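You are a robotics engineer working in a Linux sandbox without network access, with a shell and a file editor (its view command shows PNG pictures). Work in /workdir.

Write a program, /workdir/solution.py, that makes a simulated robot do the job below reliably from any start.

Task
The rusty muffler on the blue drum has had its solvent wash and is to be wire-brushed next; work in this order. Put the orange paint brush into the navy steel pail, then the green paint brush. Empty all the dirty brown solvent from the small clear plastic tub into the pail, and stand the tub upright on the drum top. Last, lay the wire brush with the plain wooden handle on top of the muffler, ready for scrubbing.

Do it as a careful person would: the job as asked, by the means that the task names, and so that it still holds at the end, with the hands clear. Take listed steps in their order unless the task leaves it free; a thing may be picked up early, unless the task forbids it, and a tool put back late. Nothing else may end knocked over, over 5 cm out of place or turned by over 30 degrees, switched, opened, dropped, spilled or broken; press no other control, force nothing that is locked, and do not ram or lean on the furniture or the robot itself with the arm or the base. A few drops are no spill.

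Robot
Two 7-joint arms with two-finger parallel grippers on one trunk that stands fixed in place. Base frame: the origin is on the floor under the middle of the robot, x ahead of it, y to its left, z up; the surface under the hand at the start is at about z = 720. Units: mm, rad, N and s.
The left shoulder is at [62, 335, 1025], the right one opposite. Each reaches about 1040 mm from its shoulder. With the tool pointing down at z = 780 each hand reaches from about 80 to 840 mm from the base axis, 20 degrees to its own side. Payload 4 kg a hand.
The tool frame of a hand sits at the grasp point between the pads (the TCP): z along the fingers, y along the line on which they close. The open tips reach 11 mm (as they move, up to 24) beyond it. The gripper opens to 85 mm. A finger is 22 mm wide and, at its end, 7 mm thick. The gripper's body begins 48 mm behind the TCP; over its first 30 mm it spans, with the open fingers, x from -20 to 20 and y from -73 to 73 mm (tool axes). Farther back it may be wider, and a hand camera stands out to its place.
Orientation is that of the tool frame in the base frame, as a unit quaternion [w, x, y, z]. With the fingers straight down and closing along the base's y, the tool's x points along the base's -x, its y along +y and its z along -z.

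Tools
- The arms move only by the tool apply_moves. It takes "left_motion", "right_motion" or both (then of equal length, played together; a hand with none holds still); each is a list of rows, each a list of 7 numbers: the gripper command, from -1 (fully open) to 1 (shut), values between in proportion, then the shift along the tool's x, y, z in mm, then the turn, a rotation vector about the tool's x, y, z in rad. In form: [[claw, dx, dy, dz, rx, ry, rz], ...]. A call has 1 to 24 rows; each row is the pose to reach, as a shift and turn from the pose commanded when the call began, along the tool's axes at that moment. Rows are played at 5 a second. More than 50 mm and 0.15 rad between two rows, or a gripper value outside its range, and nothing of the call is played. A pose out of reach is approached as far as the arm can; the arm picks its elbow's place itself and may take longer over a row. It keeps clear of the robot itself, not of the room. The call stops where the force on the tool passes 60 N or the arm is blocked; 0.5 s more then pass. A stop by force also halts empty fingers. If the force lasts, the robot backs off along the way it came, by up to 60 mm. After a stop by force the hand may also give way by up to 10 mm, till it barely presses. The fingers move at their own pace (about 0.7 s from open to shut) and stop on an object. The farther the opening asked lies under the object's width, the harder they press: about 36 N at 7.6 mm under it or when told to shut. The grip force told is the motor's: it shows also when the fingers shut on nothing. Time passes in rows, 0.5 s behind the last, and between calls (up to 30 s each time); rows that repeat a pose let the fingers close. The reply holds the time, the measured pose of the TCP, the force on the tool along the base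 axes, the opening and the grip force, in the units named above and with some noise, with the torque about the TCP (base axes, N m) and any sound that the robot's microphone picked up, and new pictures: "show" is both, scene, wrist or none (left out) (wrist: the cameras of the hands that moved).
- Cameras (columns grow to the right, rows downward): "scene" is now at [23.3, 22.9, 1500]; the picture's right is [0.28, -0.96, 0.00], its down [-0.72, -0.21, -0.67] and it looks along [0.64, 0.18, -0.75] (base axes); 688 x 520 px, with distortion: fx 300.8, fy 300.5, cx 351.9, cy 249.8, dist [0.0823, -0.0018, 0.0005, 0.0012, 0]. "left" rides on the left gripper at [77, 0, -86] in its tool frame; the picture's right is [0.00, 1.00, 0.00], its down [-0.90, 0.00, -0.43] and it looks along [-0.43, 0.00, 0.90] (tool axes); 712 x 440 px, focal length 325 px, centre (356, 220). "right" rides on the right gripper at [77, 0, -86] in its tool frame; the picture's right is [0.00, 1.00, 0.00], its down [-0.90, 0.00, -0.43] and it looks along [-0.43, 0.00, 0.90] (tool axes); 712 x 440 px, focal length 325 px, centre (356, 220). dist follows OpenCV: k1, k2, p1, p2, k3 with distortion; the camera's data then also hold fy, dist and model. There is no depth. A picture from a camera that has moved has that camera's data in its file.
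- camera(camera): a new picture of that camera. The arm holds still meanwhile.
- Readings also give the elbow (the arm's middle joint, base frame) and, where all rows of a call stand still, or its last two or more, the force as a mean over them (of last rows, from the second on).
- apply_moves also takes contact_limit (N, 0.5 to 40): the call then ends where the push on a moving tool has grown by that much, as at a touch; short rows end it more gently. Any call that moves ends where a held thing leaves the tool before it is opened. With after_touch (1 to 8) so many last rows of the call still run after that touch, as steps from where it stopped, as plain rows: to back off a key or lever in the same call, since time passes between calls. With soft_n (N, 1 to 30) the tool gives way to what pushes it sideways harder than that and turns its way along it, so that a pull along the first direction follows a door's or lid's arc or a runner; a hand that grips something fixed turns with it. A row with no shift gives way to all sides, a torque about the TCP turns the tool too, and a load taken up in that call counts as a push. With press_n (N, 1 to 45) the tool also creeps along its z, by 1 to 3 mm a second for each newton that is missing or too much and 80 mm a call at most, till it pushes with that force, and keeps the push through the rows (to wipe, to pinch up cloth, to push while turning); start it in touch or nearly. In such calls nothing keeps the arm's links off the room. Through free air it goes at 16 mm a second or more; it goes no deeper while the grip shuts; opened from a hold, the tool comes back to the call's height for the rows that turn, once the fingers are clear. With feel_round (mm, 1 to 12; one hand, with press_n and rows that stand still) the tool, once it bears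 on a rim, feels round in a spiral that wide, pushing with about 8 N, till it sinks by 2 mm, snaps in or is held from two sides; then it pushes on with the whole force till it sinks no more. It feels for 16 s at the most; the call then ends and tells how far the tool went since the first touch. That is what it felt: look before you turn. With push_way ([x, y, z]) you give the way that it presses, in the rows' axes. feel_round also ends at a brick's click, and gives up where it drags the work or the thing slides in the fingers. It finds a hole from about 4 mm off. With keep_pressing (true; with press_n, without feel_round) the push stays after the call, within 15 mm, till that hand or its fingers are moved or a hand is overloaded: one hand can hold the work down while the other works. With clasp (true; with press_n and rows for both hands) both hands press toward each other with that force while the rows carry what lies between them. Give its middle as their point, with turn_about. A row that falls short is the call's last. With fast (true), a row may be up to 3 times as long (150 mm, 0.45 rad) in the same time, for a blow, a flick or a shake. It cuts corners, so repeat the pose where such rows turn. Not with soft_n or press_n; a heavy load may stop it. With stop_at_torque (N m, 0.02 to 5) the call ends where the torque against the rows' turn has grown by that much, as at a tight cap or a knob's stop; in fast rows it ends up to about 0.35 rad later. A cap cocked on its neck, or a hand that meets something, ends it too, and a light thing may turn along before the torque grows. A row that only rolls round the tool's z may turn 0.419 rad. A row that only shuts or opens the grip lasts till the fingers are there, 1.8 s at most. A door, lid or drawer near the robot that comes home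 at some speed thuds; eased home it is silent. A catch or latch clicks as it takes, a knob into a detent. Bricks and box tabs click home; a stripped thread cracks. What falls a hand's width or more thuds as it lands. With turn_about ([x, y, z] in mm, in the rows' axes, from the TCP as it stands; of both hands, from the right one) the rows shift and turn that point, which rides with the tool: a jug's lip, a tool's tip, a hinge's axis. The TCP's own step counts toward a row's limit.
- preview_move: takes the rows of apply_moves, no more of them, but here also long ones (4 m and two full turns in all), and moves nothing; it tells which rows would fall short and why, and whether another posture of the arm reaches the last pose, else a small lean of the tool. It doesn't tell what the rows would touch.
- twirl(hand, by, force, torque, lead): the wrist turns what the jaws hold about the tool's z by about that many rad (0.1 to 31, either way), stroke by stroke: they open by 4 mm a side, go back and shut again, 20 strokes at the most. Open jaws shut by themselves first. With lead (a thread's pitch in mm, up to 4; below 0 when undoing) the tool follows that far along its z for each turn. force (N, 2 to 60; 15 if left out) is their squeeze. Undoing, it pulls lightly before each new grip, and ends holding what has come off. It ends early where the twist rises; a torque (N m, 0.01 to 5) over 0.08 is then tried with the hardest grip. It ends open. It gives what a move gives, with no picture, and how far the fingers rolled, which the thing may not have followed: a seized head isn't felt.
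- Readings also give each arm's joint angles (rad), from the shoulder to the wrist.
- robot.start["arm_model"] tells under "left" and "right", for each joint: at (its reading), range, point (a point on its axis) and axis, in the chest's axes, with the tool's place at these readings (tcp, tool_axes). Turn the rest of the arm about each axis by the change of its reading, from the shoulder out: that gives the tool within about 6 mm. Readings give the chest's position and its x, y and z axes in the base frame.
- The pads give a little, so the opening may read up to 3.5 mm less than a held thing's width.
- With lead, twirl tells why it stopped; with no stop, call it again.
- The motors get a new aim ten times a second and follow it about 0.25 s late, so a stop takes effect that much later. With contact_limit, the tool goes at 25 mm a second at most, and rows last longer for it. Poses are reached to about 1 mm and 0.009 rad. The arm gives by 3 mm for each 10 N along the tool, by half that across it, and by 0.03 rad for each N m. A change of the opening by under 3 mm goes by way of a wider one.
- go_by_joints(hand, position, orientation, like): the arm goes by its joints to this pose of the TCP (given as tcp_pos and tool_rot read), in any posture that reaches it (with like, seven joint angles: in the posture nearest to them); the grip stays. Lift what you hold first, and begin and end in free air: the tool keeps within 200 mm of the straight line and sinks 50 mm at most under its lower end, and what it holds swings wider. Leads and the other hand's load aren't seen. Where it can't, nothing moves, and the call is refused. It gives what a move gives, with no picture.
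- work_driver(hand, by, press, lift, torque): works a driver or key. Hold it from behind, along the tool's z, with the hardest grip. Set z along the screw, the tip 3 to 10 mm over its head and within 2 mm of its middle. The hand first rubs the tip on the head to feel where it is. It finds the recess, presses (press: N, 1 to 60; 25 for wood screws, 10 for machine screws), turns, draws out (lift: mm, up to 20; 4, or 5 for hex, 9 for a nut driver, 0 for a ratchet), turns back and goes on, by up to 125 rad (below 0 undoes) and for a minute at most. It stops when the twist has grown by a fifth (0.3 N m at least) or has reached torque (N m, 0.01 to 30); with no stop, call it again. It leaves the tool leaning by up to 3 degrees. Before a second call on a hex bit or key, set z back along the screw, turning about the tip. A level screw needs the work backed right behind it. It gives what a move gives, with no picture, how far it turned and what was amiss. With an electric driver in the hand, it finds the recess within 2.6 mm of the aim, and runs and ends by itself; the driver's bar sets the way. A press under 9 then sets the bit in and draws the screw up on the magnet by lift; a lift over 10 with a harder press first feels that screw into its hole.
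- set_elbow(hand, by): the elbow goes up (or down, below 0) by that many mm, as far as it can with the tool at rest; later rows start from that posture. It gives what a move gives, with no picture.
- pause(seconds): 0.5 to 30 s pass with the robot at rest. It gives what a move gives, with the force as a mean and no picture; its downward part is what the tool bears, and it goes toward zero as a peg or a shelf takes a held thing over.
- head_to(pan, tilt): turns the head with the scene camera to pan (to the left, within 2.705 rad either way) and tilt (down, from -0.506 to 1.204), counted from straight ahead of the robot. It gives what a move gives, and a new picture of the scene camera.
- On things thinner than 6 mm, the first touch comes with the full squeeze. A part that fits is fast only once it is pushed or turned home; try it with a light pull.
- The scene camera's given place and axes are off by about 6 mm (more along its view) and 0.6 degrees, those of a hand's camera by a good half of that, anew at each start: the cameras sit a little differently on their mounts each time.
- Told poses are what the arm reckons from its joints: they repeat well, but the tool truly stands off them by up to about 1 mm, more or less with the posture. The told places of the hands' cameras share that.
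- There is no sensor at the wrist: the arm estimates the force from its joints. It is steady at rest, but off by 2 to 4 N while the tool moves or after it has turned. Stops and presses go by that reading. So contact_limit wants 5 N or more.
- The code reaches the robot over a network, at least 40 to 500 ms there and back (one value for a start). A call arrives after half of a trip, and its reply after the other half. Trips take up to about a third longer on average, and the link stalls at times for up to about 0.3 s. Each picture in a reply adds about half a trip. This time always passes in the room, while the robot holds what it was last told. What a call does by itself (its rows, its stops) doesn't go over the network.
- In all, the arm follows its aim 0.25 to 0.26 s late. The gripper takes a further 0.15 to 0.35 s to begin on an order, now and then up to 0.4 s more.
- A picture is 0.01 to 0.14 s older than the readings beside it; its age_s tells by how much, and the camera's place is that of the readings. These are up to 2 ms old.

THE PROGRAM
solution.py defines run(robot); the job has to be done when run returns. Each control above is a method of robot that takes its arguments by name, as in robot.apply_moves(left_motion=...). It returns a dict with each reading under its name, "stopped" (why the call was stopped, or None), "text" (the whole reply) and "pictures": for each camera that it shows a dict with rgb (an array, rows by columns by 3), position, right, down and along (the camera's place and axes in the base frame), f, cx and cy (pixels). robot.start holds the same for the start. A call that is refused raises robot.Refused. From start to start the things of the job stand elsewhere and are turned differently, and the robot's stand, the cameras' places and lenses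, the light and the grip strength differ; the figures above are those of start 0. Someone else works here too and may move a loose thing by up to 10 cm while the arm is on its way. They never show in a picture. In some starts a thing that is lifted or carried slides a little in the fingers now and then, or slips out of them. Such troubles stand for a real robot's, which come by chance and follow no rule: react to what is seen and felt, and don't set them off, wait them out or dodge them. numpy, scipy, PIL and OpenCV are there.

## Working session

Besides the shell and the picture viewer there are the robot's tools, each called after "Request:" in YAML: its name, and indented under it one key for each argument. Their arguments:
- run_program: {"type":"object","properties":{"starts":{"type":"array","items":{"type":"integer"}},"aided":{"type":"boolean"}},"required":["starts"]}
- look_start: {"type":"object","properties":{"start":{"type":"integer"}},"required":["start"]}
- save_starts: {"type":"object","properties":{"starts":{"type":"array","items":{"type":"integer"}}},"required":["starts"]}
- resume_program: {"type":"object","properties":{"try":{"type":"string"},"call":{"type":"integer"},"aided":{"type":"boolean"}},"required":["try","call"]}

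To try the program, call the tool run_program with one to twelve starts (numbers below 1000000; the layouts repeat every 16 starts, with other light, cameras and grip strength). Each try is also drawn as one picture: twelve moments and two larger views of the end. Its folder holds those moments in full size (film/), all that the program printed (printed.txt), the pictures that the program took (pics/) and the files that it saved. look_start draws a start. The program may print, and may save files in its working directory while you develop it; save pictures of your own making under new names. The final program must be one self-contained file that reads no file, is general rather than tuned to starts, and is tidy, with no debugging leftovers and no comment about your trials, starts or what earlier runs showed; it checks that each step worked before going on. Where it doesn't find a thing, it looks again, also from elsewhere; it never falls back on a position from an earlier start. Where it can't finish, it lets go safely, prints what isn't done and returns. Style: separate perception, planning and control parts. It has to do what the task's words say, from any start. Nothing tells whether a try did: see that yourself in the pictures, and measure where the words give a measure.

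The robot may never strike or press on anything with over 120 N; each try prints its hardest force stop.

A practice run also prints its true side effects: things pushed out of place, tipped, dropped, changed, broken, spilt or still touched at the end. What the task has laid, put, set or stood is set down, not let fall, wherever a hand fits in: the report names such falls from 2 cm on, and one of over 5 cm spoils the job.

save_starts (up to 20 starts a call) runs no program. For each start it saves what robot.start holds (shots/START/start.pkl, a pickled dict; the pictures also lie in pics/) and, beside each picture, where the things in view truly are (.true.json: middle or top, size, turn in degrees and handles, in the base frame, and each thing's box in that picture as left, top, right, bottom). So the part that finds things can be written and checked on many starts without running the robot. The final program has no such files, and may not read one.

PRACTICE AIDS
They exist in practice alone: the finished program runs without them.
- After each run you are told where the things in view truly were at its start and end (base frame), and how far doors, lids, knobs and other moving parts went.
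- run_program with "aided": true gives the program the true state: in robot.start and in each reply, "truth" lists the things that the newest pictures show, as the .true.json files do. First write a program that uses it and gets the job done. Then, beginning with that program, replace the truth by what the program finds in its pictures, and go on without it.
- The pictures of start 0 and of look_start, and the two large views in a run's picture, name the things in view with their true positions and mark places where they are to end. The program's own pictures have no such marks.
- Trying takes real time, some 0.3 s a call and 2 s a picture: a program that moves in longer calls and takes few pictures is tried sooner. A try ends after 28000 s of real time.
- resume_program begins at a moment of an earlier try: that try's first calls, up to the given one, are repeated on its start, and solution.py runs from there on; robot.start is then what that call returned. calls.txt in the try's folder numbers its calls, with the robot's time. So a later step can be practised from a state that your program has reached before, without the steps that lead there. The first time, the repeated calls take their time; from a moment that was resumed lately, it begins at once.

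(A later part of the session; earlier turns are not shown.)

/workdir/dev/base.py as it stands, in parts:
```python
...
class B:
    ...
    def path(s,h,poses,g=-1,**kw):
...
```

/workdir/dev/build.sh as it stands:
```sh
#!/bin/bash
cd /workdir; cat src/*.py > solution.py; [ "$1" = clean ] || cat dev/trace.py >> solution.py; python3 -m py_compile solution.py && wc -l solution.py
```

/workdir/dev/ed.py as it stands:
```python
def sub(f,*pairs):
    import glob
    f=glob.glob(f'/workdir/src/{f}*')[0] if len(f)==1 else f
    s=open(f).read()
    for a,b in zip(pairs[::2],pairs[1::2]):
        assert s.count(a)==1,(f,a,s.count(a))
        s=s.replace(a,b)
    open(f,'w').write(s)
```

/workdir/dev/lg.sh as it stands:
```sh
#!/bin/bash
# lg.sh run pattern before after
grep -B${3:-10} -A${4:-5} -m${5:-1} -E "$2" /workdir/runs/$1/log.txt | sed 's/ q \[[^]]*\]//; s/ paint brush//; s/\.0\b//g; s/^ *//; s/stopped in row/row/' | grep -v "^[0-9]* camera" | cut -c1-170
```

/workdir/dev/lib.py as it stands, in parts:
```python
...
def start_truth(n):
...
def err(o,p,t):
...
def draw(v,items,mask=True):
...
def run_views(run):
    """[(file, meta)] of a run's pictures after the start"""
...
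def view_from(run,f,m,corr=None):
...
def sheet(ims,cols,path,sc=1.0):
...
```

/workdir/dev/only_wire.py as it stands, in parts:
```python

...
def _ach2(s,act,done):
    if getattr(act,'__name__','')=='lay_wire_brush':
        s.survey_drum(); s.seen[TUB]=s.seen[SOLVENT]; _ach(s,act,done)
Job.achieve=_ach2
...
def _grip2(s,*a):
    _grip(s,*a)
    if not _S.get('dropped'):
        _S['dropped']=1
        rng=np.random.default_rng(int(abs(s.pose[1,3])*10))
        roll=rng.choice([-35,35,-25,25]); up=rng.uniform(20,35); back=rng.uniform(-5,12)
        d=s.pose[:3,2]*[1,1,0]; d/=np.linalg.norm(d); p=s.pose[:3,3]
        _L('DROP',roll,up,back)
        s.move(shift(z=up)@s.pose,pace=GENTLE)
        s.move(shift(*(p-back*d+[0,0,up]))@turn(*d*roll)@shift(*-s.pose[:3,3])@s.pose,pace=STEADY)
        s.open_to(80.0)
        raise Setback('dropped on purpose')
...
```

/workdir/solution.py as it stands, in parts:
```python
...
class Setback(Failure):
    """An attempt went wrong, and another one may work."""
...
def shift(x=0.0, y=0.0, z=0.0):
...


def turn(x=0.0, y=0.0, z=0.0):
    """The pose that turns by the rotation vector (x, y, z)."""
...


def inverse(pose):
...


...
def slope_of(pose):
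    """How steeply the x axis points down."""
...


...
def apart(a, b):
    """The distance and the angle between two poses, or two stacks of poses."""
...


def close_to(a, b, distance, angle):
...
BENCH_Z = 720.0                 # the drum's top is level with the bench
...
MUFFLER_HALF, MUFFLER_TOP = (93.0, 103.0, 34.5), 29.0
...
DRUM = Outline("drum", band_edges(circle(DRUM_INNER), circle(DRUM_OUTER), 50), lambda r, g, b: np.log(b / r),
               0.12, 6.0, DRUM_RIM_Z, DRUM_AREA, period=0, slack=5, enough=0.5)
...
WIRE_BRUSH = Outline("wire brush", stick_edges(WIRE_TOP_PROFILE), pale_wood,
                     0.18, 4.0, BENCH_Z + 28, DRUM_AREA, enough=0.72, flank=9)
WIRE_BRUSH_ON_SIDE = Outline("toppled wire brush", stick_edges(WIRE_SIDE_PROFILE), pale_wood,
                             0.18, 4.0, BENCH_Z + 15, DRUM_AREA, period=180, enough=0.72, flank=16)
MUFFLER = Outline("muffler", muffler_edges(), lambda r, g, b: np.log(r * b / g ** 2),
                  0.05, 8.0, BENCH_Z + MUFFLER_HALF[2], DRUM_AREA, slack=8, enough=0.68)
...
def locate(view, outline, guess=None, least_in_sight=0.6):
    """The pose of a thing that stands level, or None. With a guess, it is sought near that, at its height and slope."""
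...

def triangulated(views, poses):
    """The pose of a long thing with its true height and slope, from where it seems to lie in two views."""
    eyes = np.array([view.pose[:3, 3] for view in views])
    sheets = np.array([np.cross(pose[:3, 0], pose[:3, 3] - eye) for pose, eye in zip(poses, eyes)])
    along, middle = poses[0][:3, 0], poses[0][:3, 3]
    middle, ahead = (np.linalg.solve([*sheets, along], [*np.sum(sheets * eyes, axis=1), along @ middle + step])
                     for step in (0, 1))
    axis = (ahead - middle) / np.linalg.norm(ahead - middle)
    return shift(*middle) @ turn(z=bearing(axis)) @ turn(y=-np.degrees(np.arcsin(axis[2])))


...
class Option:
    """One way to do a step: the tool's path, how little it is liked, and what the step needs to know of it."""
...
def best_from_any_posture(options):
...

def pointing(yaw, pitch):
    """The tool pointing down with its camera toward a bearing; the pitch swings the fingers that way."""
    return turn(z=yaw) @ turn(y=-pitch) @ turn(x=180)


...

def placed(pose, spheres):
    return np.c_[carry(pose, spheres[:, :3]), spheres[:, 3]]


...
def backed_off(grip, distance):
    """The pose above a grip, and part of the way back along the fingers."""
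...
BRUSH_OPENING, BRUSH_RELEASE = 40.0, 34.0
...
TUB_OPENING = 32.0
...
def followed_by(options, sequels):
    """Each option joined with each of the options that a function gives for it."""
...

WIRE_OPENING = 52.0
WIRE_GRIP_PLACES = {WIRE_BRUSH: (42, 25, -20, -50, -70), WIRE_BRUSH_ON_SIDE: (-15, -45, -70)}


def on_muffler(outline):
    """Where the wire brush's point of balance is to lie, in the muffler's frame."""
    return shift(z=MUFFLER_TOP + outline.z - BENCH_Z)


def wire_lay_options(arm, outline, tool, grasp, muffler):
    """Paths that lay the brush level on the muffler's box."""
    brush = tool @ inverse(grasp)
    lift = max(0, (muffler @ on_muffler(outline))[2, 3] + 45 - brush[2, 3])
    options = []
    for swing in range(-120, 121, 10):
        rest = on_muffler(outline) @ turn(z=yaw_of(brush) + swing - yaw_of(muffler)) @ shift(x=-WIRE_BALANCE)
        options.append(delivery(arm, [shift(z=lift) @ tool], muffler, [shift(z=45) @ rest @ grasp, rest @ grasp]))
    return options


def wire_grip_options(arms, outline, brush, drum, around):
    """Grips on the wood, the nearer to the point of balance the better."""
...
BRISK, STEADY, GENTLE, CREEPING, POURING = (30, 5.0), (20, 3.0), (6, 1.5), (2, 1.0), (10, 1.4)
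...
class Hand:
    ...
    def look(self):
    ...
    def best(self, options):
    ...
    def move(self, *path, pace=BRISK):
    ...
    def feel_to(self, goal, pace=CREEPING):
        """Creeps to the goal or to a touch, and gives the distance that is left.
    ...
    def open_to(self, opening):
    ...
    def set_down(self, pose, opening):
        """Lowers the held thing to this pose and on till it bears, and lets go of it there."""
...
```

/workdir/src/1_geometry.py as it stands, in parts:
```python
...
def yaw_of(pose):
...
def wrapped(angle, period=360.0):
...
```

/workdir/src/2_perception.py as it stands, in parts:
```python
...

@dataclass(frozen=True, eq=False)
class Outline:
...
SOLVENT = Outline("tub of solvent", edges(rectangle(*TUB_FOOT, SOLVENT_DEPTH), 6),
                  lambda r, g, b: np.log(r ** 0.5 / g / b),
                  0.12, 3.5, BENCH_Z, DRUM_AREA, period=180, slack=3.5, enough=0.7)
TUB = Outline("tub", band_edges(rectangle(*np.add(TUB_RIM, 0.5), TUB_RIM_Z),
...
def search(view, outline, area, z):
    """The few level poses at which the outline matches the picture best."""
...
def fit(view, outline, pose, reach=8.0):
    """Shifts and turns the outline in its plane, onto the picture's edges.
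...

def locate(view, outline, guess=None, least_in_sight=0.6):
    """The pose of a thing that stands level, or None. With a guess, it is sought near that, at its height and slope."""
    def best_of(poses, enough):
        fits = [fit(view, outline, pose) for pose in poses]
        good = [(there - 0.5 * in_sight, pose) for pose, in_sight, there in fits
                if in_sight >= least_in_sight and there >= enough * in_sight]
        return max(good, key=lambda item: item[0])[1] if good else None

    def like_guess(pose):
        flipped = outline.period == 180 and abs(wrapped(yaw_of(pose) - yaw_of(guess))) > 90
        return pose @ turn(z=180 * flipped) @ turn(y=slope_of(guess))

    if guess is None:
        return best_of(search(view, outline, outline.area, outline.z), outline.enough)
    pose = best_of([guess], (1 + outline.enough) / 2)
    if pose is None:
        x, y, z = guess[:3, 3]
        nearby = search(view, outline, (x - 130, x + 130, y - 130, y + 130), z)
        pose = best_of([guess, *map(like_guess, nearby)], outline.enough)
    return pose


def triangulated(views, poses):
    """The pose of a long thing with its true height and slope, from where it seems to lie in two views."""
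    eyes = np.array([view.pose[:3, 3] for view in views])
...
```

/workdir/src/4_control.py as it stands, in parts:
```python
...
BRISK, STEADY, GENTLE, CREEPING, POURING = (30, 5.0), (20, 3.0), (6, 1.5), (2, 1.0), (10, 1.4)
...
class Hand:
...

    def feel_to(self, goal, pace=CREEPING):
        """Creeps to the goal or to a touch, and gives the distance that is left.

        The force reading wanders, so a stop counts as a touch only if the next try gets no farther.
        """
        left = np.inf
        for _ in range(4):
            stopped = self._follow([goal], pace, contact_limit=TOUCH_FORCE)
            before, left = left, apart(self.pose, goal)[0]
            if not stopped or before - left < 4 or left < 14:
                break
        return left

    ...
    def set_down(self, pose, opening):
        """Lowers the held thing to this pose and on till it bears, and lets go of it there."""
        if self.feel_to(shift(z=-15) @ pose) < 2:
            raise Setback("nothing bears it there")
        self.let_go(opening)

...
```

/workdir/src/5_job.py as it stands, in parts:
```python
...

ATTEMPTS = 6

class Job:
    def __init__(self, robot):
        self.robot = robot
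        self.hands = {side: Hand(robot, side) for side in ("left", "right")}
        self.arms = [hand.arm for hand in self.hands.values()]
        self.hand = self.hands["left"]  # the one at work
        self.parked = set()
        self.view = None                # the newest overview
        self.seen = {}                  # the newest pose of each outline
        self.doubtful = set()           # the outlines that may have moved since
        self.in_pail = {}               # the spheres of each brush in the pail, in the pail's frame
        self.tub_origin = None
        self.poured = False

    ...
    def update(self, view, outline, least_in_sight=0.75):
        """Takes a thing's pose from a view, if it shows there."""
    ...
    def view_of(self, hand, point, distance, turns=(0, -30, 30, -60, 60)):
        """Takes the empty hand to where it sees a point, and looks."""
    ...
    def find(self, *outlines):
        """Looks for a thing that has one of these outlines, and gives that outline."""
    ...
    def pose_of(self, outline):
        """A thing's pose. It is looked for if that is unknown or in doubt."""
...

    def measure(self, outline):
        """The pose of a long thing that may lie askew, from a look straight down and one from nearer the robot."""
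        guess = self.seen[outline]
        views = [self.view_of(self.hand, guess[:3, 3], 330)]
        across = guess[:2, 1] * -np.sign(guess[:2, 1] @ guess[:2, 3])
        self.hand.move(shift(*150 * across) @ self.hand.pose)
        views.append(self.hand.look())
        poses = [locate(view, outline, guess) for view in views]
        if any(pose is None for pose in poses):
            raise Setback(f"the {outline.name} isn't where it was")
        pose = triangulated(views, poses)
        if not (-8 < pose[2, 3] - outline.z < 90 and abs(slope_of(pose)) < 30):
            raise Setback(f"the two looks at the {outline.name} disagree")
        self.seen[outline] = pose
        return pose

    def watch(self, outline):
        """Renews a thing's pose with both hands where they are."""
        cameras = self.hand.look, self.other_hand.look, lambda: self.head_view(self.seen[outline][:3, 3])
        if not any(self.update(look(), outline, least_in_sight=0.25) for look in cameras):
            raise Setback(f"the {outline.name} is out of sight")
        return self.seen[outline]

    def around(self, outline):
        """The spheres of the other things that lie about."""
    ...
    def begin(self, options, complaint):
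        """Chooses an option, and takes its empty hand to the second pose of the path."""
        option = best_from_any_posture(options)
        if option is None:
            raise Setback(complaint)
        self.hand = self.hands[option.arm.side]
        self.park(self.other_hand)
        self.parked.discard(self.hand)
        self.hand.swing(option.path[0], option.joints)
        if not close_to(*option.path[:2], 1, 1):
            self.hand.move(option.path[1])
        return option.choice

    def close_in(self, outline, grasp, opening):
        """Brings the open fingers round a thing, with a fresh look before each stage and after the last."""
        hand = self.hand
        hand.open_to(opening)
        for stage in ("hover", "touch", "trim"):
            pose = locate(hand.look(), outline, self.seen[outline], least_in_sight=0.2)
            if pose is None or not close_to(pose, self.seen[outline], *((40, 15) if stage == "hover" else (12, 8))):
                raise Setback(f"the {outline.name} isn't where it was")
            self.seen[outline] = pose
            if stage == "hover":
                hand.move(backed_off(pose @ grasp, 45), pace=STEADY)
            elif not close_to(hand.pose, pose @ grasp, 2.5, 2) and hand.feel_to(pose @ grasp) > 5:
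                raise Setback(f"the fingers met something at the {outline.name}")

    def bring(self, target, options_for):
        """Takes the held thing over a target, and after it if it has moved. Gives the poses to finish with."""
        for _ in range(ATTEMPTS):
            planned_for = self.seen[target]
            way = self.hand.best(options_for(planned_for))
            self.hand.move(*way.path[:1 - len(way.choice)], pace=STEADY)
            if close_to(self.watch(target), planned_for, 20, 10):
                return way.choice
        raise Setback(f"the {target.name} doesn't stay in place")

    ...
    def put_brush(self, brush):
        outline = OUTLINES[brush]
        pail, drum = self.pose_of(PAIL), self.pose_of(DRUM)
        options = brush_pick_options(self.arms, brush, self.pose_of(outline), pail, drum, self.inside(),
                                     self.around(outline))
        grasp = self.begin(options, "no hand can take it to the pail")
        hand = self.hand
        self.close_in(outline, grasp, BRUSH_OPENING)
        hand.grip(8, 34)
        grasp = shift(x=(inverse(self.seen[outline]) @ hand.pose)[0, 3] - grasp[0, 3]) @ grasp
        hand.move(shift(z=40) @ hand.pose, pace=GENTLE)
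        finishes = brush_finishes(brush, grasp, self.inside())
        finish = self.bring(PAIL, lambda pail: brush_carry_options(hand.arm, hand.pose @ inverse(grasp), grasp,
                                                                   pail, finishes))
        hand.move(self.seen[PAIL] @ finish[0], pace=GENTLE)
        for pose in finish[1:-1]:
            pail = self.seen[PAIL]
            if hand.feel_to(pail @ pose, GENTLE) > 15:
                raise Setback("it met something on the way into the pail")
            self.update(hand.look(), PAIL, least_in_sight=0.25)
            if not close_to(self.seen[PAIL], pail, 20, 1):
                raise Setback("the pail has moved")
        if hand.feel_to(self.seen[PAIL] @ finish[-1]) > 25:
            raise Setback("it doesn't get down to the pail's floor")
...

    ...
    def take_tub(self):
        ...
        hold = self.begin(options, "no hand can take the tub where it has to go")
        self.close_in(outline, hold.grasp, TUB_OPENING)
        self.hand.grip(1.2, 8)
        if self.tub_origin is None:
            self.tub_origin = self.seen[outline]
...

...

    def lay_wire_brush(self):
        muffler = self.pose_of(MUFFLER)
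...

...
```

View /tmp/m.png

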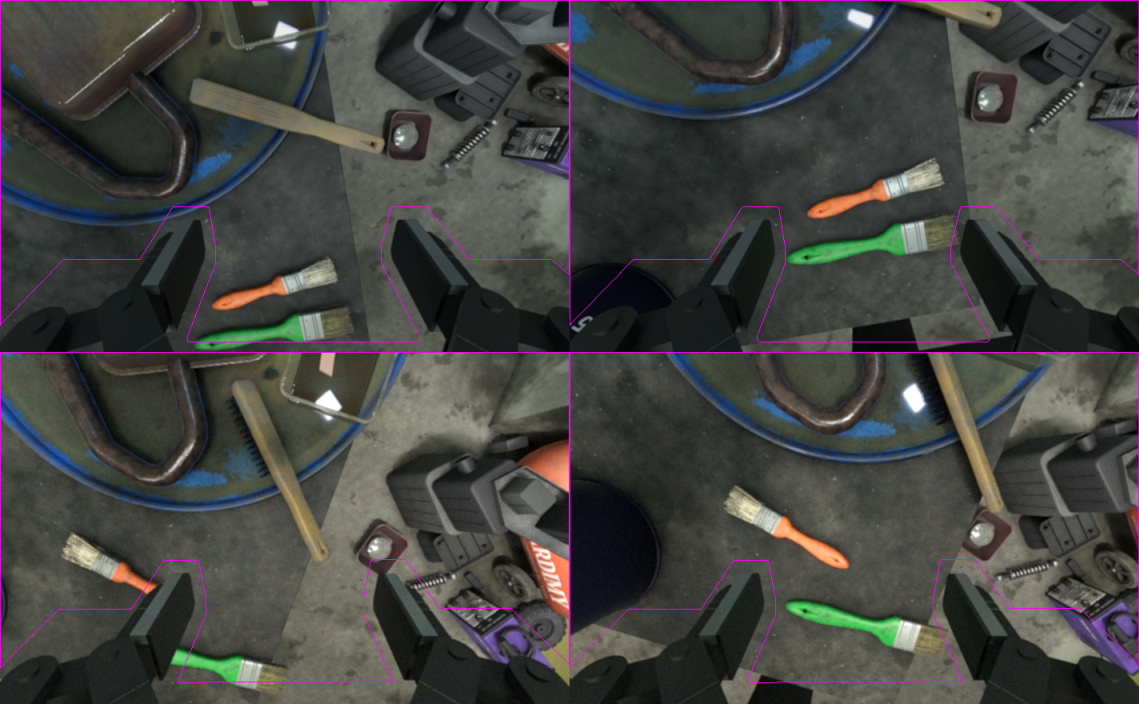

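```bash
cd /workdir && python3 - <<'E'
import sys; sys.path.insert(0,'dev')
from ed import sub
s=open('src/5_job.py').read()
a=s.index('    def measure('); b=s.index('    def watch(')
s=s[:a]+s[b:]
a=s.index('    def lay_wire_brush'); b=s.index('\n\ndef run')
s=s[:a]+'''    def measure_wire_brush(self):
        """Finds how it lies, from a look straight down and one from aside. Gives the outline that it shows."""
        guess = self.seen[self.find(*WIRE_OUTLINES)]
        views = [self.view_of(self.hand, guess[:3, 3], 350)]
        self.hand.move(*self.hand.best(orbit_options(self.hand.arm, self.hand.pose, guess)).path)
        views.append(self.hand.look())
        outlines, poses = zip(*(locate_wire_brush(view, guess) for view in views))
        if None in outlines:
            raise Setback("the wire brush isn't where it was")
        pose = triangulated(views, poses)
        if not (0 < pose[2, 3] - BENCH_Z < 120 and abs(slope_of(pose)) < 30):
            raise Setback("the two looks at the wire brush disagree")
        self.seen.update(dict.fromkeys(WIRE_OUTLINES, pose))
        return outlines[0]

    def lay_wire_brush(self):
        muffler = self.pose_of(MUFFLER)
        outline = self.measure_wire_brush()
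        grips = wire_grip_options(self.arms, outline, self.seen[outline], self.seen[DRUM], self.around(WIRE_BRUSH))
        options = followed_by(grips, lambda grip: wire_lay_options(grip.arm, grip.path[-1], grip.choice, muffler))
        grasp = self.begin(options, "no hand can take it to the muffler")
        hand = self.hand
        self.take(outline, grasp, WIRE_OPENING, widths=(8, 46))
        _, rest = self.bring(MUFFLER, lambda muffler: wire_lay_options(hand.arm, hand.pose, grasp, muffler))
        hand.set_down(self.seen[MUFFLER] @ rest, WIRE_OPENING)

    def wire_brush_is_laid(self):
        self.view_of(self.hand, self.seen[MUFFLER][:3, 3], 380)
        self.find(MUFFLER)
        aim = self.seen[MUFFLER] @ ON_MUFFLER
        _, brush = locate_wire_brush(self.view, aim)
        return brush is not None and apart(brush, aim)[0] < 75
'''+s[b:]
a=s.index('    def close_in('); b=s.index('    def bring(')
s=s[:a]+'''    def take(self, outline, grasp, opening, widths):
        """Brings the open fingers round a thing, with a fresh look before each stage, and grips it."""
        hand = self.hand
        hand.open_to(opening)
        self.vain_grips.append(self.seen[outline] @ grasp)
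        for stage in ("hover", "touch", "trim"):
            pose = locate(hand.look(), outline, self.seen[outline], least_in_sight=0.2)
            if pose is None or not close_to(pose, self.seen[outline], *((40, 15) if stage == "hover" else (12, 8))):
                raise Setback(f"the {outline.name} isn't where it was")
            self.seen[outline] = pose
            if stage == "hover":
                hand.move(backed_off(pose @ grasp, 45), pace=STEADY)
            elif not close_to(hand.pose, pose @ grasp, 2.5, 2) and hand.feel_to(pose @ grasp) > 5:
                raise Setback(f"the fingers met something at the {outline.name}")
        hand.grip(*widths)
        self.vain_grips.pop()

'''+s[b:]
open('src/5_job.py','w').write(s)
sub('5','''        self.close_in(outline, grasp, BRUSH_OPENING)
        hand.grip(8, 34)
''','''        self.take(outline, grasp, BRUSH_OPENING, widths=(8, 34))
''','''        self.close_in(outline, hold.grasp, TUB_OPENING)
        self.hand.grip(1.2, 8)
''','''        self.take(outline, hold.grasp, TUB_OPENING, widths=(1.2, 8))
''','''        self.tub_origin = None
''','''        self.vain_grips = []            # the tool's poses at which it didn't get hold of a thing
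        self.tub_origin = None
''','option = best_from_any_posture(options)','option = best_from_any_posture(avoiding(options, self.vain_grips))')
sub('2','''MUFFLER = Outline''','''WIRE_OUTLINES = WIRE_BRUSH, WIRE_BRUSH_ON_SIDE
MUFFLER = Outline''','''def triangulated(''','''def locate_wire_brush(view, guess):
    """The outline that the wire brush shows and its pose, or two Nones."""
    for outline in WIRE_OUTLINES:
        pose = locate(view, outline, guess)
        if pose is not None:
            return outline, pose
    return None, None


def triangulated(''')
sub('3','''def on_muffler(outline):
    """Where the wire brush's point of balance is to lie, in the muffler's frame."""
    return shift(z=MUFFLER_TOP + outline.z - BENCH_Z)


def wire_lay_options(arm, outline, tool''','def wire_lay_options(arm, tool',
'(muffler @ on_muffler(outline))[2, 3] + 45','(muffler @ ON_MUFFLER)[2, 3] + 55','rest = on_muffler(outline) @','rest = ON_MUFFLER @',
'[shift(z=45) @ rest @ grasp','[shift(z=55) @ rest @ grasp',
'WIRE_OPENING = 52.0\n','WIRE_OPENING = 56.0\nON_MUFFLER = shift(z=MUFFLER_TOP + 20)      # where its point of balance is to lie, in the muffler\'s frame\n',
'''def placed(pose''','''def orbit_options(arm, tool, thing):
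    """Moves that turn the tool about a thing's x axis, for a second look at it; the nearer the robot the better."""
    poses = [thing @ turn(x=angle) @ inverse(thing) @ tool for angle in (-24, 24, -16, 16)]
    return [Option(arm, [pose], np.linalg.norm(pose[:2, 3]) / 50) for pose in poses]


def placed(pose''','''def pointing(yaw''','''def avoiding(options, grips):
    """The options, with those liked less that would grip as one of these grips did."""
    for option, grip in product(options, grips):
        option.cost += 2 * any(close_to(pose, grip, 20, 30) for pose in option.path[:3])
    return options


def pointing(yaw''')
E
dev/build.sh; sed -i 's/\[-35,35,-25,25\]/[-50,50,-40,40]/' dev/only_wire.py; cat dev/only_wire.py >> solution.py
```

```text
1479 solution.py
```

Request:
run_program:
  starts: [1,2,3,4,6,7]
  aided: true

```text
start 1: the program ran to its end; ended at 170 s after 83 calls; force stops 0; side effects: none; picture: runs/011_start1/film.png
truly, at the start (base frame, mm): orange paint brush middle [473.0, -37.0, 726.0], turned -82.0 degrees; navy steel pail middle [347.0, 379.0, 795.0], turned 13.0 degrees; green paint brush middle [400.0, -22.0, 726.0], turned -90.0 degrees; clear plastic tub middle [876.0, -115.0, 749.0], turned -89.0 degrees; wooden wire brush middle [707.0, -110.0, 738.0], turned 62.0 degrees; rusty muffler middle [869.0, 136.0, 767.0], turned -66.0 degrees
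truly, at the end (base frame, mm): orange paint brush middle [473.0, -37.0, 726.0], turned -82.0 degrees; navy steel pail middle [347.0, 379.0, 795.0], turned 13.0 degrees; green paint brush middle [400.0, -22.0, 726.0], turned -90.0 degrees; clear plastic tub middle [876.0, -115.0, 749.0], turned -89.0 degrees; wooden wire brush middle [847.0, 75.0, 803.0], turned 34.0 degrees; rusty muffler middle [869.0, 136.0, 767.0], turned -66.0 degrees; dirty old bolt middle [858.0, 338.0, 727.0], turned -70.0 degrees
Trying again: dropped on purpose.
Done.

start 2: the program ran to its end; ended at 191 s after 83 calls; force stops 0; side effects: none; picture: runs/011_start2/film.png
truly, at the start (base frame, mm): orange paint brush middle [507.0, -112.0, 726.0], turned 107.0 degrees; navy steel pail middle [372.0, 306.0, 795.0], turned 171.0 degrees; green paint brush middle [340.0, -88.0, 726.0], turned -81.0 degrees; clear plastic tub middle [876.0, -165.0, 749.0], turned -89.0 degrees; wooden wire brush middle [707.0, -160.0, 738.0], turned 62.0 degrees; rusty muffler middle [869.0, 86.0, 767.0], turned -66.0 degrees
truly, at the end (base frame, mm): orange paint brush middle [507.0, -112.0, 726.0], turned 107.0 degrees; navy steel pail middle [372.0, 306.0, 795.0], turned 171.0 degrees; green paint brush middle [340.0, -88.0, 726.0], turned -81.0 degrees; clear plastic tub middle [876.0, -165.0, 749.0], turned -89.0 degrees; wooden wire brush middle [850.0, 20.0, 804.0], turned 44.0 degrees; rusty muffler middle [869.0, 86.0, 767.0], turned -66.0 degrees; dirty old bolt middle [858.0, 288.0, 727.0], turned -70.0 degrees
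Trying again: dropped on purpose.
Done.

start 3: the program crashed; ended at 63 s after 20 calls; force stops 0; side effects: none; picture: runs/011_start3/film.png
truly, at the start (base frame, mm): orange paint brush middle [500.0, 36.0, 726.0], turned -90.0 degrees; navy steel pail middle [412.0, 428.0, 795.0], turned 163.0 degrees; green paint brush middle [348.0, -10.0, 726.0], turned -137.0 degrees; clear plastic tub middle [876.0, -65.0, 749.0], turned -89.0 degrees; wooden wire brush middle [707.0, -60.0, 738.0], turned 62.0 degrees; rusty muffler middle [869.0, 186.0, 767.0], turned -66.0 degrees
truly, at the end (base frame, mm): orange paint brush middle [500.0, 36.0, 726.0], turned -90.0 degrees; navy steel pail middle [412.0, 428.0, 795.0], turned 163.0 degrees; green paint brush middle [348.0, -10.0, 726.0], turned -137.0 degrees; clear plastic tub middle [876.0, -65.0, 749.0], turned -89.0 degrees; wooden wire brush middle [707.0, -60.0, 738.0], turned 62.0 degrees; rusty muffler middle [869.0, 186.0, 767.0], turned -66.0 degrees
   ,   0.     ],
       [-78.     , -20.34375,   8.     ,  -1.     ,   0.     ,   0.     ],
       [-78.     , -26.15625,   8.     ,  -1.     ,   0.     ,   0.     ],
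       [-78.     , -31.96875,   8.     ,  -1.     ,   0.     ,   0.     ],
       [-78.     , -37.78125,   8.     ,  -1.     ,   0.     ,   0.     ],
       [-78.     , -43.59375,   8.     ,  -1.     ,   0.     ,   0.     ],
       [-75.     , -46.5    ,   8.     ,   0.     ,  -1.     ,   0.     ],
       [-69.     , -46.5    ,   8.     ,   0.     ,  -1.     ,   0.     ],
       [-63.     , -46.5    ,   8.     ,   0.     ,  -1.     ,   0.     ],
       [-57.     , -46.5    ,   8.     ,   0.     ,  -1.     ,   0.     ],
       [-51.     , -46.5    ,   8.     ,   0.     ,  -1.     ,   0.     ],
       [-45.     , -46.5    ,   8.     ,   0.     ,  -1.     ,   0.     ],
       [-39.     , -46.5    ,   8.     ,   0.     ,  -1.     ,   0.     ],
       [-33.     , -46.5    ,   8.     ,   0.     ,  -1.     ,   0.     ],
       [-27.     , -46.5    ,   8.     ,   0.     ,  -1.     ,   0.     ],
       [-21.     , -46.5    ,   8.     ,   0.     ,  -1.     ,   0.     ],
       [-15.     , -46.5    ,   8.     ,   0.     ,  -1.     ,   0.     ],
       [ -9.     , -46.5    ,   8.     ,   0.     ,  -1.     ,   0.     ],
       [ -3.     , -46.5    ,   8.     ,   0.     ,  -1.     ,   0.     ],
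       [  3.     , -46.5    ,   8.     ,   0.     ,  -1.     ,   0.     ],
       [  9.     , -46.5    ,   8.     ,   0.     ,  -1.     ,   0.     ],
       [ 15.     , -46.5    ,   8.     ,   0.     ,  -1.     ,   0.     ],
       [ 21.     , -46.5    ,   8.     ,   0.     ,  -1.     ,   0.     ],
       [ 27.     , -46.5    ,   8.     ,   0.     ,  -1.     ,   0.     ],
       [ 33.     , -46.5    ,   8.     ,   0.     ,  -1.     ,   0.     ],
       [ 39.     , -46.5    ,   8.     ,   0.     ,  -1.     ,   0.     ],
       [ 45.     , -46.5    ,   8.     ,   0.     ,  -1.     ,   0.     ],
       [ 51.     , -46.5    ,   8.     ,   0.     ,  -1.     ,   0.     ],
       [ 57.     , -46.5    ,   8.     ,   0.     ,  -1.     ,   0.     ],
       [ 63.     , -46.5    ,   8.     ,   0.     ,  -1.     ,   0.     ],
       [ 69.     , -46.5    ,   8.     ,   0.     ,  -1.     ,   0.     ],
       [ 75.     , -46.5    ,   8.     ,   0.     ,  -1.     ,   0.     ]]), colour=<function <lambda> at 0x7f1461bfd120>, contrast=0.12, depth=3.5, z=720.0, area=(550, 1250, -400, 500), period=180, slack=3.5, enough=0.7, flank=0.0)

start 4: the program crashed; ended at 63 s after 20 calls; force stops 0; side effects: none; picture: runs/011_start4/film.png
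truly, at the start (base frame, mm): orange paint brush middle [476.0, 82.0, 726.0], turned -93.0 degrees; navy steel pail middle [376.0, 344.0, 795.0], turned 104.0 degrees; green paint brush middle [352.0, -29.0, 726.0], turned -104.0 degrees; clear plastic tub middle [876.0, -65.0, 749.0], turned -89.0 degrees; wooden wire brush middle [707.0, -60.0, 738.0], turned 62.0 degrees; rusty muffler middle [869.0, 186.0, 767.0], turned -66.0 degrees
truly, at the end (base frame, mm): orange paint brush middle [476.0, 82.0, 726.0], turned -93.0 degrees; navy steel pail middle [376.0, 344.0, 795.0], turned 104.0 degrees; green paint brush middle [352.0, -29.0, 726.0], turned -104.0 degrees; clear plastic tub middle [876.0, -65.0, 749.0], turned -89.0 degrees; wooden wire brush middle [707.0, -60.0, 738.0], turned 62.0 degrees; rusty muffler middle [869.0, 186.0, 767.0], turned -66.0 degrees
   ,   0.     ],
       [-78.     , -20.34375,   8.     ,  -1.     ,   0.     ,   0.     ],
       [-78.     , -26.15625,   8.     ,  -1.     ,   0.     ,   0.     ],
       [-78.     , -31.96875,   8.     ,  -1.     ,   0.     ,   0.     ],
       [-78.     , -37.78125,   8.     ,  -1.     ,   0.     ,   0.     ],
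       [-78.     , -43.59375,   8.     ,  -1.     ,   0.     ,   0.     ],
       [-75.     , -46.5    ,   8.     ,   0.     ,  -1.     ,   0.     ],
       [-69.     , -46.5    ,   8.     ,   0.     ,  -1.     ,   0.     ],
       [-63.     , -46.5    ,   8.     ,   0.     ,  -1.     ,   0.     ],
       [-57.     , -46.5    ,   8.     ,   0.     ,  -1.     ,   0.     ],
       [-51.     , -46.5    ,   8.     ,   0.     ,  -1.     ,   0.     ],
       [-45.     , -46.5    ,   8.     ,   0.     ,  -1.     ,   0.     ],
       [-39.     , -46.5    ,   8.     ,   0.     ,  -1.     ,   0.     ],
       [-33.     , -46.5    ,   8.     ,   0.     ,  -1.     ,   0.     ],
       [-27.     , -46.5    ,   8.     ,   0.     ,  -1.     ,   0.     ],
       [-21.     , -46.5    ,   8.     ,   0.     ,  -1.     ,   0.     ],
       [-15.     , -46.5    ,   8.     ,   0.     ,  -1.     ,   0.     ],
       [ -9.     , -46.5    ,   8.     ,   0.     ,  -1.     ,   0.     ],
       [ -3.     , -46.5    ,   8.     ,   0.     ,  -1.     ,   0.     ],
       [  3.     , -46.5    ,   8.     ,   0.     ,  -1.     ,   0.     ],
       [  9.     , -46.5    ,   8.     ,   0.     ,  -1.     ,   0.     ],
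       [ 15.     , -46.5    ,   8.     ,   0.     ,  -1.     ,   0.     ],
       [ 21.     , -46.5    ,   8.     ,   0.     ,  -1.     ,   0.     ],
       [ 27.     , -46.5    ,   8.     ,   0.     ,  -1.     ,   0.     ],
       [ 33.     , -46.5    ,   8.     ,   0.     ,  -1.     ,   0.     ],
       [ 39.     , -46.5    ,   8.     ,   0.     ,  -1.     ,   0.     ],
       [ 45.     , -46.5    ,   8.     ,   0.     ,  -1.     ,   0.     ],
       [ 51.     , -46.5    ,   8.     ,   0.     ,  -1.     ,   0.     ],
       [ 57.     , -46.5    ,   8.     ,   0.     ,  -1.     ,   0.     ],
       [ 63.     , -46.5    ,   8.     ,   0.     ,  -1.     ,   0.     ],
       [ 69.     , -46.5    ,   8.     ,   0.     ,  -1.     ,   0.     ],
       [ 75.     , -46.5    ,   8.     ,   0.     ,  -1.     ,   0.     ]]), colour=<function <lambda> at 0x7f71acd09120>, contrast=0.12, depth=3.5, z=720.0, area=(550, 1250, -400, 500), period=180, slack=3.5, enough=0.7, flank=0.0)

start 6: the program ran to its end; ended at 395 s after 193 calls; force stops 0; side effects: none; picture: runs/011_start6/film.png
truly, at the start (base frame, mm): orange paint brush middle [550.0, 67.0, 726.0], turned 78.0 degrees; navy steel pail middle [435.0, 330.0, 795.0], turned -118.0 degrees; green paint brush middle [453.0, -78.0, 726.0], turned -86.0 degrees; clear plastic tub middle [926.0, -115.0, 749.0], turned -89.0 degrees; wooden wire brush middle [757.0, -110.0, 738.0], turned 62.0 degrees; rusty muffler middle [919.0, 136.0, 767.0], turned -66.0 degrees
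truly, at the end (base frame, mm): orange paint brush middle [550.0, 67.0, 726.0], turned 78.0 degrees; navy steel pail middle [435.0, 330.0, 795.0], turned -118.0 degrees; green paint brush middle [453.0, -78.0, 726.0], turned -86.0 degrees; clear plastic tub middle [926.0, -115.0, 749.0], turned -89.0 degrees; wooden wire brush middle [789.0, -122.0, 738.0], turned 66.0 degrees; rusty muffler middle [919.0, 136.0, 767.0], turned -66.0 degrees; dirty old bolt middle [908.0, 338.0, 727.0], turned -70.0 degrees; dirty old bolt middle [938.0, 367.0, 727.0], turned -8.0 degrees
Trying again: dropped on purpose.
Trying again: the wire brush isn't where it was.
Trying again: it slipped out of the fingers.
Trying again: the wire brush isn't where it was.
Trying again: nothing bears it there.
Trying again: the wire brush isn't where it was.
Stopped: the wire brush isn't where it was. Not done: lay the wire brush on the muffler.

start 7: the program ran to its end; ended at 171 s after 83 calls; force stops 0; side effects: none; picture: runs/011_start7/film.png
truly, at the start (base frame, mm): orange paint brush middle [312.0, -40.0, 726.0], turned 90.0 degrees; navy steel pail middle [383.0, 301.0, 795.0], turned -80.0 degrees; green paint brush middle [451.0, -60.0, 726.0], turned 70.0 degrees; clear plastic tub middle [876.0, -115.0, 749.0], turned -89.0 degrees; wooden wire brush middle [707.0, -110.0, 738.0], turned 62.0 degrees; rusty muffler middle [869.0, 136.0, 767.0], turned -66.0 degrees
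truly, at the end (base frame, mm): orange paint brush middle [312.0, -40.0, 726.0], turned 90.0 degrees; navy steel pail middle [383.0, 301.0, 795.0], turned -80.0 degrees; green paint brush middle [451.0, -60.0, 726.0], turned 70.0 degrees; clear plastic tub middle [876.0, -115.0, 749.0], turned -89.0 degrees; wooden wire brush middle [846.0, 73.0, 804.0], turned 36.0 degrees; rusty muffler middle [869.0, 136.0, 767.0], turned -66.0 degrees; dirty old bolt middle [858.0, 338.0, 727.0], turned -70.0 degrees
Trying again: dropped on purpose.
Done.
```

```bash
cd /workdir && dev/lg.sh 011_start6 "nothing bears" 13 0 | cut -c1-120; echo; grep -E "locate .*wire|SETBACK|T wood" runs/011_start6/log.txt | grep -B5 "isn't" | sed 's/wire brush//; s/\.0\b//g; s/^ *//; s/> locate //; s/ [0-9.]*s$//' | tr '\n' ';' | cut -c1-1200;  cat > /tmp/a.py <<'E'
import sys; sys.path.insert(0,'/workdir/dev')
from lib import *
ims=[]
for n in (3,4):
    run=f'011_start{n}'; f,m=run_views(run)[-1]; v=view_from(run,f,m); p,i,t=fit(v,SOLVENT,start_truth(n)[SOLVENT]); print(i,t); ims.append(draw(v,[(SOLVENT,p)],0)[0:220,300:656])
run='011_start6'; L=open(f'runs/{run}/log.txt').read().split('\n')
calls=[int([x for x in L[:k] if 'camera' in x][-1].split()[0]) for k,l in enumerate(L) if "isn't" in l]
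for f,m in run_views(run):
    if m['call'] in calls: ims.append(cv2.resize(view_from(run,f,m).rgb,None,fx=.5,fy=.5,interpolation=cv2.INTER_AREA)); print(m['where'])
sheet(ims,3,'/tmp/m.png',1.2)
E
python3 /tmp/a.py
```

```text
T wooden wire brush [899, 58, 845] 57 1 [825, 866]   in hand [43, -1, 70]
> locate muffler None 0.19/0.24 0.1s
> locate muffler None 0.4s
155 head_to {'pan': 0.06730104846429702, 'tilt': 0.6875214646414274}
T wooden wire brush [899, 58, 845] 57 1 [824, 866]   in hand [43, -1, 70]
> locate muffler [912.3 96.8 754.5 yaw 21 slope -0] 0.75/1.00 0.1s
156 315.9 R F18 [849.2, -6.2, 830] op 22.7 f [-0.2, -2.3, -2] 
T wooden wire brush [894, 61, 811] 56 1 [790, 832]   in hand [44, -2, 70]
157 318.4 R F18 [847.3, -2.6, 819] op 22.7 f [-0.5, -0.7, 0.7] STOP row 9 (right hand): the force on the tool changed by
T wooden wire brush [893, 64, 804] 55 1 [783, 825]   in hand [46, -1, 68]
158 321.6 R F13 [842.3, -1.2, 795.3] op 22.7 f [2.9, 0.3, 2.5] 
T wooden wire brush [888, 64, 801] 54 16 [750, 851]   in hand [61, -1, 52]
!! SETBACK nothing bears it there

 [777.6 -131.1 750.2 yaw 60.9 slope 0.1] 0.99/1.00; [777.3 -131.1 750.2 yaw 60.8 slope 0.1] 0.98/1.00; [777.5 -130.7 750.2 yaw 60.7 slope 0.1] 0.93/1.00; [777.1 -131.4 750.1 yaw 60.7 slope -0.1] 0.88/1.00; [784.4 -118 750.1 yaw 60.9 slope -0.1] 0.67/0.90;!! SETBACK the  isn't where it was;--; [789 -125.7 750 yaw 66.7 slope -0.4] 0.91/1.00; [789.5 -124.7 750 yaw 66.5 slope -0.4] 0.92/1.00; [790.8 -121.7 750.4 yaw 66.6 slope -0.7] 0.90/1.00; [791.2 -120 750.3 yaw 66.3 slope -0.7] 0.77/0.89; [805.4 -86.9 750.4 yaw 66.2 slope -0.7] 0.54/0.64;!! SETBACK the  isn't where it was;--; [790.3 -124.8 749.7 yaw 65.9 slope -0.8] 0.90/1.00; [790.8 -124.2 749.7 yaw 66.1 slope -0.8] 0.90/1.00; [790.6 -124.8 750.2 yaw 66.1 slope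 -0.5] 0.81/0.88; [790.8 -124.4 750.2 yaw 66.2 slope -0.5] 0.63/0.69; [795.2 -112.7 750.2 yaw 65.8 slope -0.5] 0.45/0.58;!! SETBACK the  isn't where it was;
1.0 0.7023809523809523
1.0 0.6904761904761905
['_ach2', 'achieve', 'lay_wire_brush', 'take', 'look']
['_ach2', 'achieve', 'lay_wire_brush', 'take', 'look']
['_ach2', 'achieve', 'lay_wire_brush', 'take', 'look']
```

View /tmp/m.png

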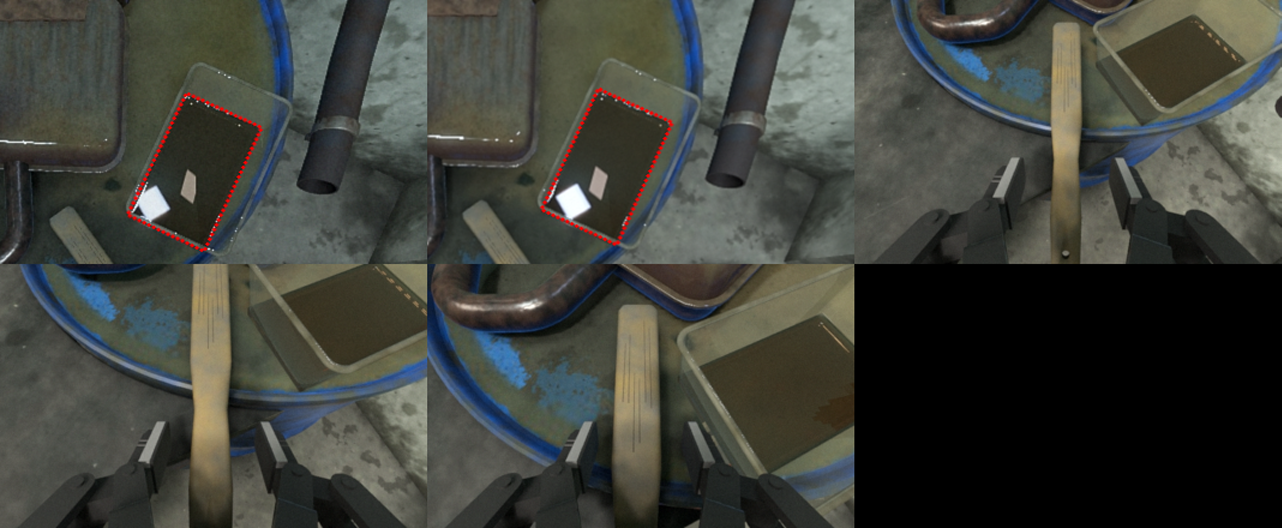

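```bash
cd /workdir && python3 - <<'E'
import sys; sys.path.insert(0,'dev')
from ed import sub
s=open('src/2_perception.py').read()
a=s.index('def locate(view'); b=s.index('def locate_wire_brush')
s=s[:a]+'''def locate(view, outline, guess=None, least_in_sight=0.6):
    """The pose of a thing that stands level, or None.

    With a guess, it is sought nearby at that height and slope, and another place has to match clearly better.
    """
    def matches(poses, bonus=0.0):
        fits = [fit(view, outline, pose) for pose in poses]
        return [(there - 0.5 * in_sight + bonus, pose) for pose, in_sight, there in fits
                if in_sight >= least_in_sight and there >= outline.enough * in_sight]

    def like_guess(pose):
        flipped = outline.period == 180 and abs(wrapped(yaw_of(pose) - yaw_of(guess))) > 90
        return pose @ turn(z=180 * flipped) @ turn(y=slope_of(guess))

    if guess is None:
        found = matches(search(view, outline, outline.area, outline.z))
    else:
        x, y, z = guess[:3, 3]
        nearby = search(view, outline, (x - 130, x + 130, y - 130, y + 130), z)
        found = matches([guess], bonus=0.1) + matches(map(like_guess, nearby))
    return max(found, key=lambda match: match[0])[1] if found else None


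'''+s[b:]
open('src/2_perception.py','w').write(s)
sub('2','@dataclass(frozen=True, eq=False)','@dataclass(frozen=True, eq=False, repr=False)','slack=3.5, enough=0.7)','slack=3.5, enough=0.64)')
sub('4','def feel_to(self, goal, pace=CREEPING):','def feel_to(self, goal, pace=CREEPING, near=14.0):',
'so a stop counts as a touch only if the next try gets no farther.','so a stop counts as a touch only near the goal, or if the next try gets no farther.',
'or left < 14:','or left < near:','self.feel_to(shift(z=-15) @ pose) < 2','self.feel_to(shift(z=-15) @ pose, near=32) < 2')
sub('5','ATTEMPTS = 6','ATTEMPTS = 8')
sub('dev/only_wire.py','s.seen[SOLVENT]','s.pose_of(SOLVENT)','[-50,50,-40,40]','[-80,80,-65,65]','up=rng.uniform(20,35)','up=rng.uniform(65,70)')
E
cat > /tmp/a.py <<'E'
import sys; sys.path.insert(0,'/workdir/dev')
from lib import *
run='011_start6'; L=open(f'runs/{run}/log.txt').read().split('\n')
calls=[int([x for x in L[:k] if 'camera' in x][-1].split()[0]) for k,l in enumerate(L) if "isn't" in l]
G=[shift(777.1,-131.4,750.1)@turn(z=60.7),shift(791.2,-120,750.3)@turn(z=66.3),shift(790.8,-124.4,750.2)@turn(z=66.2)]
for f,m in run_views(run):
    if m['call'] in calls: v=view_from(run,f,m); g=G.pop(0); p,i,t=fit(v,WIRE_BRUSH,g); print(err(WIRE_BRUSH,p,g),round(i,2),round(t,2),err(WIRE_BRUSH,locate(v,WIRE_BRUSH,g,.2),g))
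E
python3 /tmp/a.py; grep -h " F[0-9]* .*STOP" runs/009_*/log.txt runs/01[01]_*/log.txt | awk '{op=$9; k=(op>30)?"open":(op<5)?"tub":(op<18.5)?"orange":(op<22)?"green":"wire"; z=int($7/30)*30; c[k" z"z]++} END{for(k in c) print k,c[k]}' | sort | tr '\n' ';'
```

```text
(15.4,0.2,0.2) 0.9 0.7 (15.4,0.2,0.2)
(2.0,0.5,-0.4) 0.59 0.52 (2.0,0.5,-0.4)
(13.9,0.7,-0.4) 0.58 0.44 (13.9,0.7,-0.4)
open z750 1;orange z780 1;orange z810 14;tub z750 17;tub z780 2;wire z810 22;
```

```bash
cd /workdir && sed -i 's/if stage == "hover" else (12, 8)/if stage == "hover" else (20, 8)/' src/5_job.py && dev/build.sh; cat dev/only_wire.py >> solution.py
```

```text
1480 solution.py
```

Request:
run_program:
  starts: [3,4,6,8]
  aided: true

```text
start 3: the program ran to its end; ended at 189 s after 81 calls; force stops 0; side effects: none; picture: runs/012_start3/film.png
truly, at the start (base frame, mm): orange paint brush middle [500.0, 36.0, 726.0], turned -90.0 degrees; navy steel pail middle [412.0, 428.0, 795.0], turned 163.0 degrees; green paint brush middle [348.0, -10.0, 726.0], turned -137.0 degrees; clear plastic tub middle [876.0, -65.0, 749.0], turned -89.0 degrees; wooden wire brush middle [707.0, -60.0, 738.0], turned 62.0 degrees; rusty muffler middle [869.0, 186.0, 767.0], turned -66.0 degrees
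truly, at the end (base frame, mm): orange paint brush middle [500.0, 36.0, 726.0], turned -90.0 degrees; navy steel pail middle [412.0, 428.0, 795.0], turned 163.0 degrees; green paint brush middle [348.0, -10.0, 726.0], turned -137.0 degrees; clear plastic tub middle [888.0, -70.0, 749.0], turned -90.0 degrees; wooden wire brush middle [845.0, 130.0, 803.0], turned 24.0 degrees; rusty muffler middle [869.0, 186.0, 767.0], turned -66.0 degrees; dirty old bolt middle [858.0, 388.0, 727.0], turned -70.0 degrees
Trying again: dropped on purpose.
Done.

start 4: the program ran to its end; ended at 192 s after 82 calls; force stops 0; side effects: none; picture: runs/012_start4/film.png
truly, at the start (base frame, mm): orange paint brush middle [476.0, 82.0, 726.0], turned -93.0 degrees; navy steel pail middle [376.0, 344.0, 795.0], turned 104.0 degrees; green paint brush middle [352.0, -29.0, 726.0], turned -104.0 degrees; clear plastic tub middle [876.0, -65.0, 749.0], turned -89.0 degrees; wooden wire brush middle [707.0, -60.0, 738.0], turned 62.0 degrees; rusty muffler middle [869.0, 186.0, 767.0], turned -66.0 degrees
truly, at the end (base frame, mm): orange paint brush middle [476.0, 82.0, 726.0], turned -93.0 degrees; navy steel pail middle [376.0, 344.0, 795.0], turned 104.0 degrees; green paint brush middle [352.0, -29.0, 726.0], turned -104.0 degrees; clear plastic tub middle [879.0, -67.0, 749.0], turned -89.0 degrees; wooden wire brush middle [835.0, 120.0, 804.0], turned 32.0 degrees; rusty muffler middle [869.0, 186.0, 767.0], turned -66.0 degrees; dirty old bolt middle [858.0, 388.0, 727.0], turned -70.0 degrees
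Trying again: dropped on purpose.
Done.

start 6: the program ran to its end; ended at 191 s after 86 calls; force stops 0; side effects: none; picture: runs/012_start6/film.png
truly, at the start (base frame, mm): orange paint brush middle [550.0, 67.0, 726.0], turned 78.0 degrees; navy steel pail middle [435.0, 330.0, 795.0], turned -118.0 degrees; green paint brush middle [453.0, -78.0, 726.0], turned -86.0 degrees; clear plastic tub middle [926.0, -115.0, 749.0], turned -89.0 degrees; wooden wire brush middle [757.0, -110.0, 738.0], turned 62.0 degrees; rusty muffler middle [919.0, 136.0, 767.0], turned -66.0 degrees
truly, at the end (base frame, mm): orange paint brush middle [550.0, 67.0, 726.0], turned 78.0 degrees; navy steel pail middle [435.0, 330.0, 795.0], turned -118.0 degrees; green paint brush middle [453.0, -78.0, 726.0], turned -86.0 degrees; clear plastic tub middle [926.0, -115.0, 749.0], turned -89.0 degrees; wooden wire brush middle [904.0, 71.0, 804.0], turned 44.0 degrees; rusty muffler middle [919.0, 136.0, 767.0], turned -66.0 degrees
Trying again: the right arm fell short.
Done.

start 8: the program ran to its end; ended at 200 s after 85 calls; force stops 0; side effects: none; picture: runs/012_start8/film.png
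truly, at the start (base frame, mm): orange paint brush middle [516.0, 45.0, 726.0], turned -94.0 degrees; navy steel pail middle [413.0, 348.0, 795.0], turned -75.0 degrees; green paint brush middle [400.0, -22.0, 726.0], turned -90.0 degrees; clear plastic tub middle [876.0, -115.0, 749.0], turned -89.0 degrees; wooden wire brush middle [707.0, -110.0, 738.0], turned 62.0 degrees; rusty muffler middle [869.0, 136.0, 767.0], turned -66.0 degrees
truly, at the end (base frame, mm): orange paint brush middle [516.0, 45.0, 726.0], turned -94.0 degrees; navy steel pail middle [413.0, 348.0, 795.0], turned -75.0 degrees; green paint brush middle [400.0, -22.0, 726.0], turned -90.0 degrees; clear plastic tub middle [876.0, -115.0, 749.0], turned -89.0 degrees; wooden wire brush middle [898.0, 64.0, 799.0], turned 140.0 degrees; rusty muffler middle [869.0, 136.0, 767.0], turned -66.0 degrees; dirty old bolt middle [858.0, 338.0, 727.0], turned -70.0 degrees
Trying again: dropped on purpose.
Done.
```

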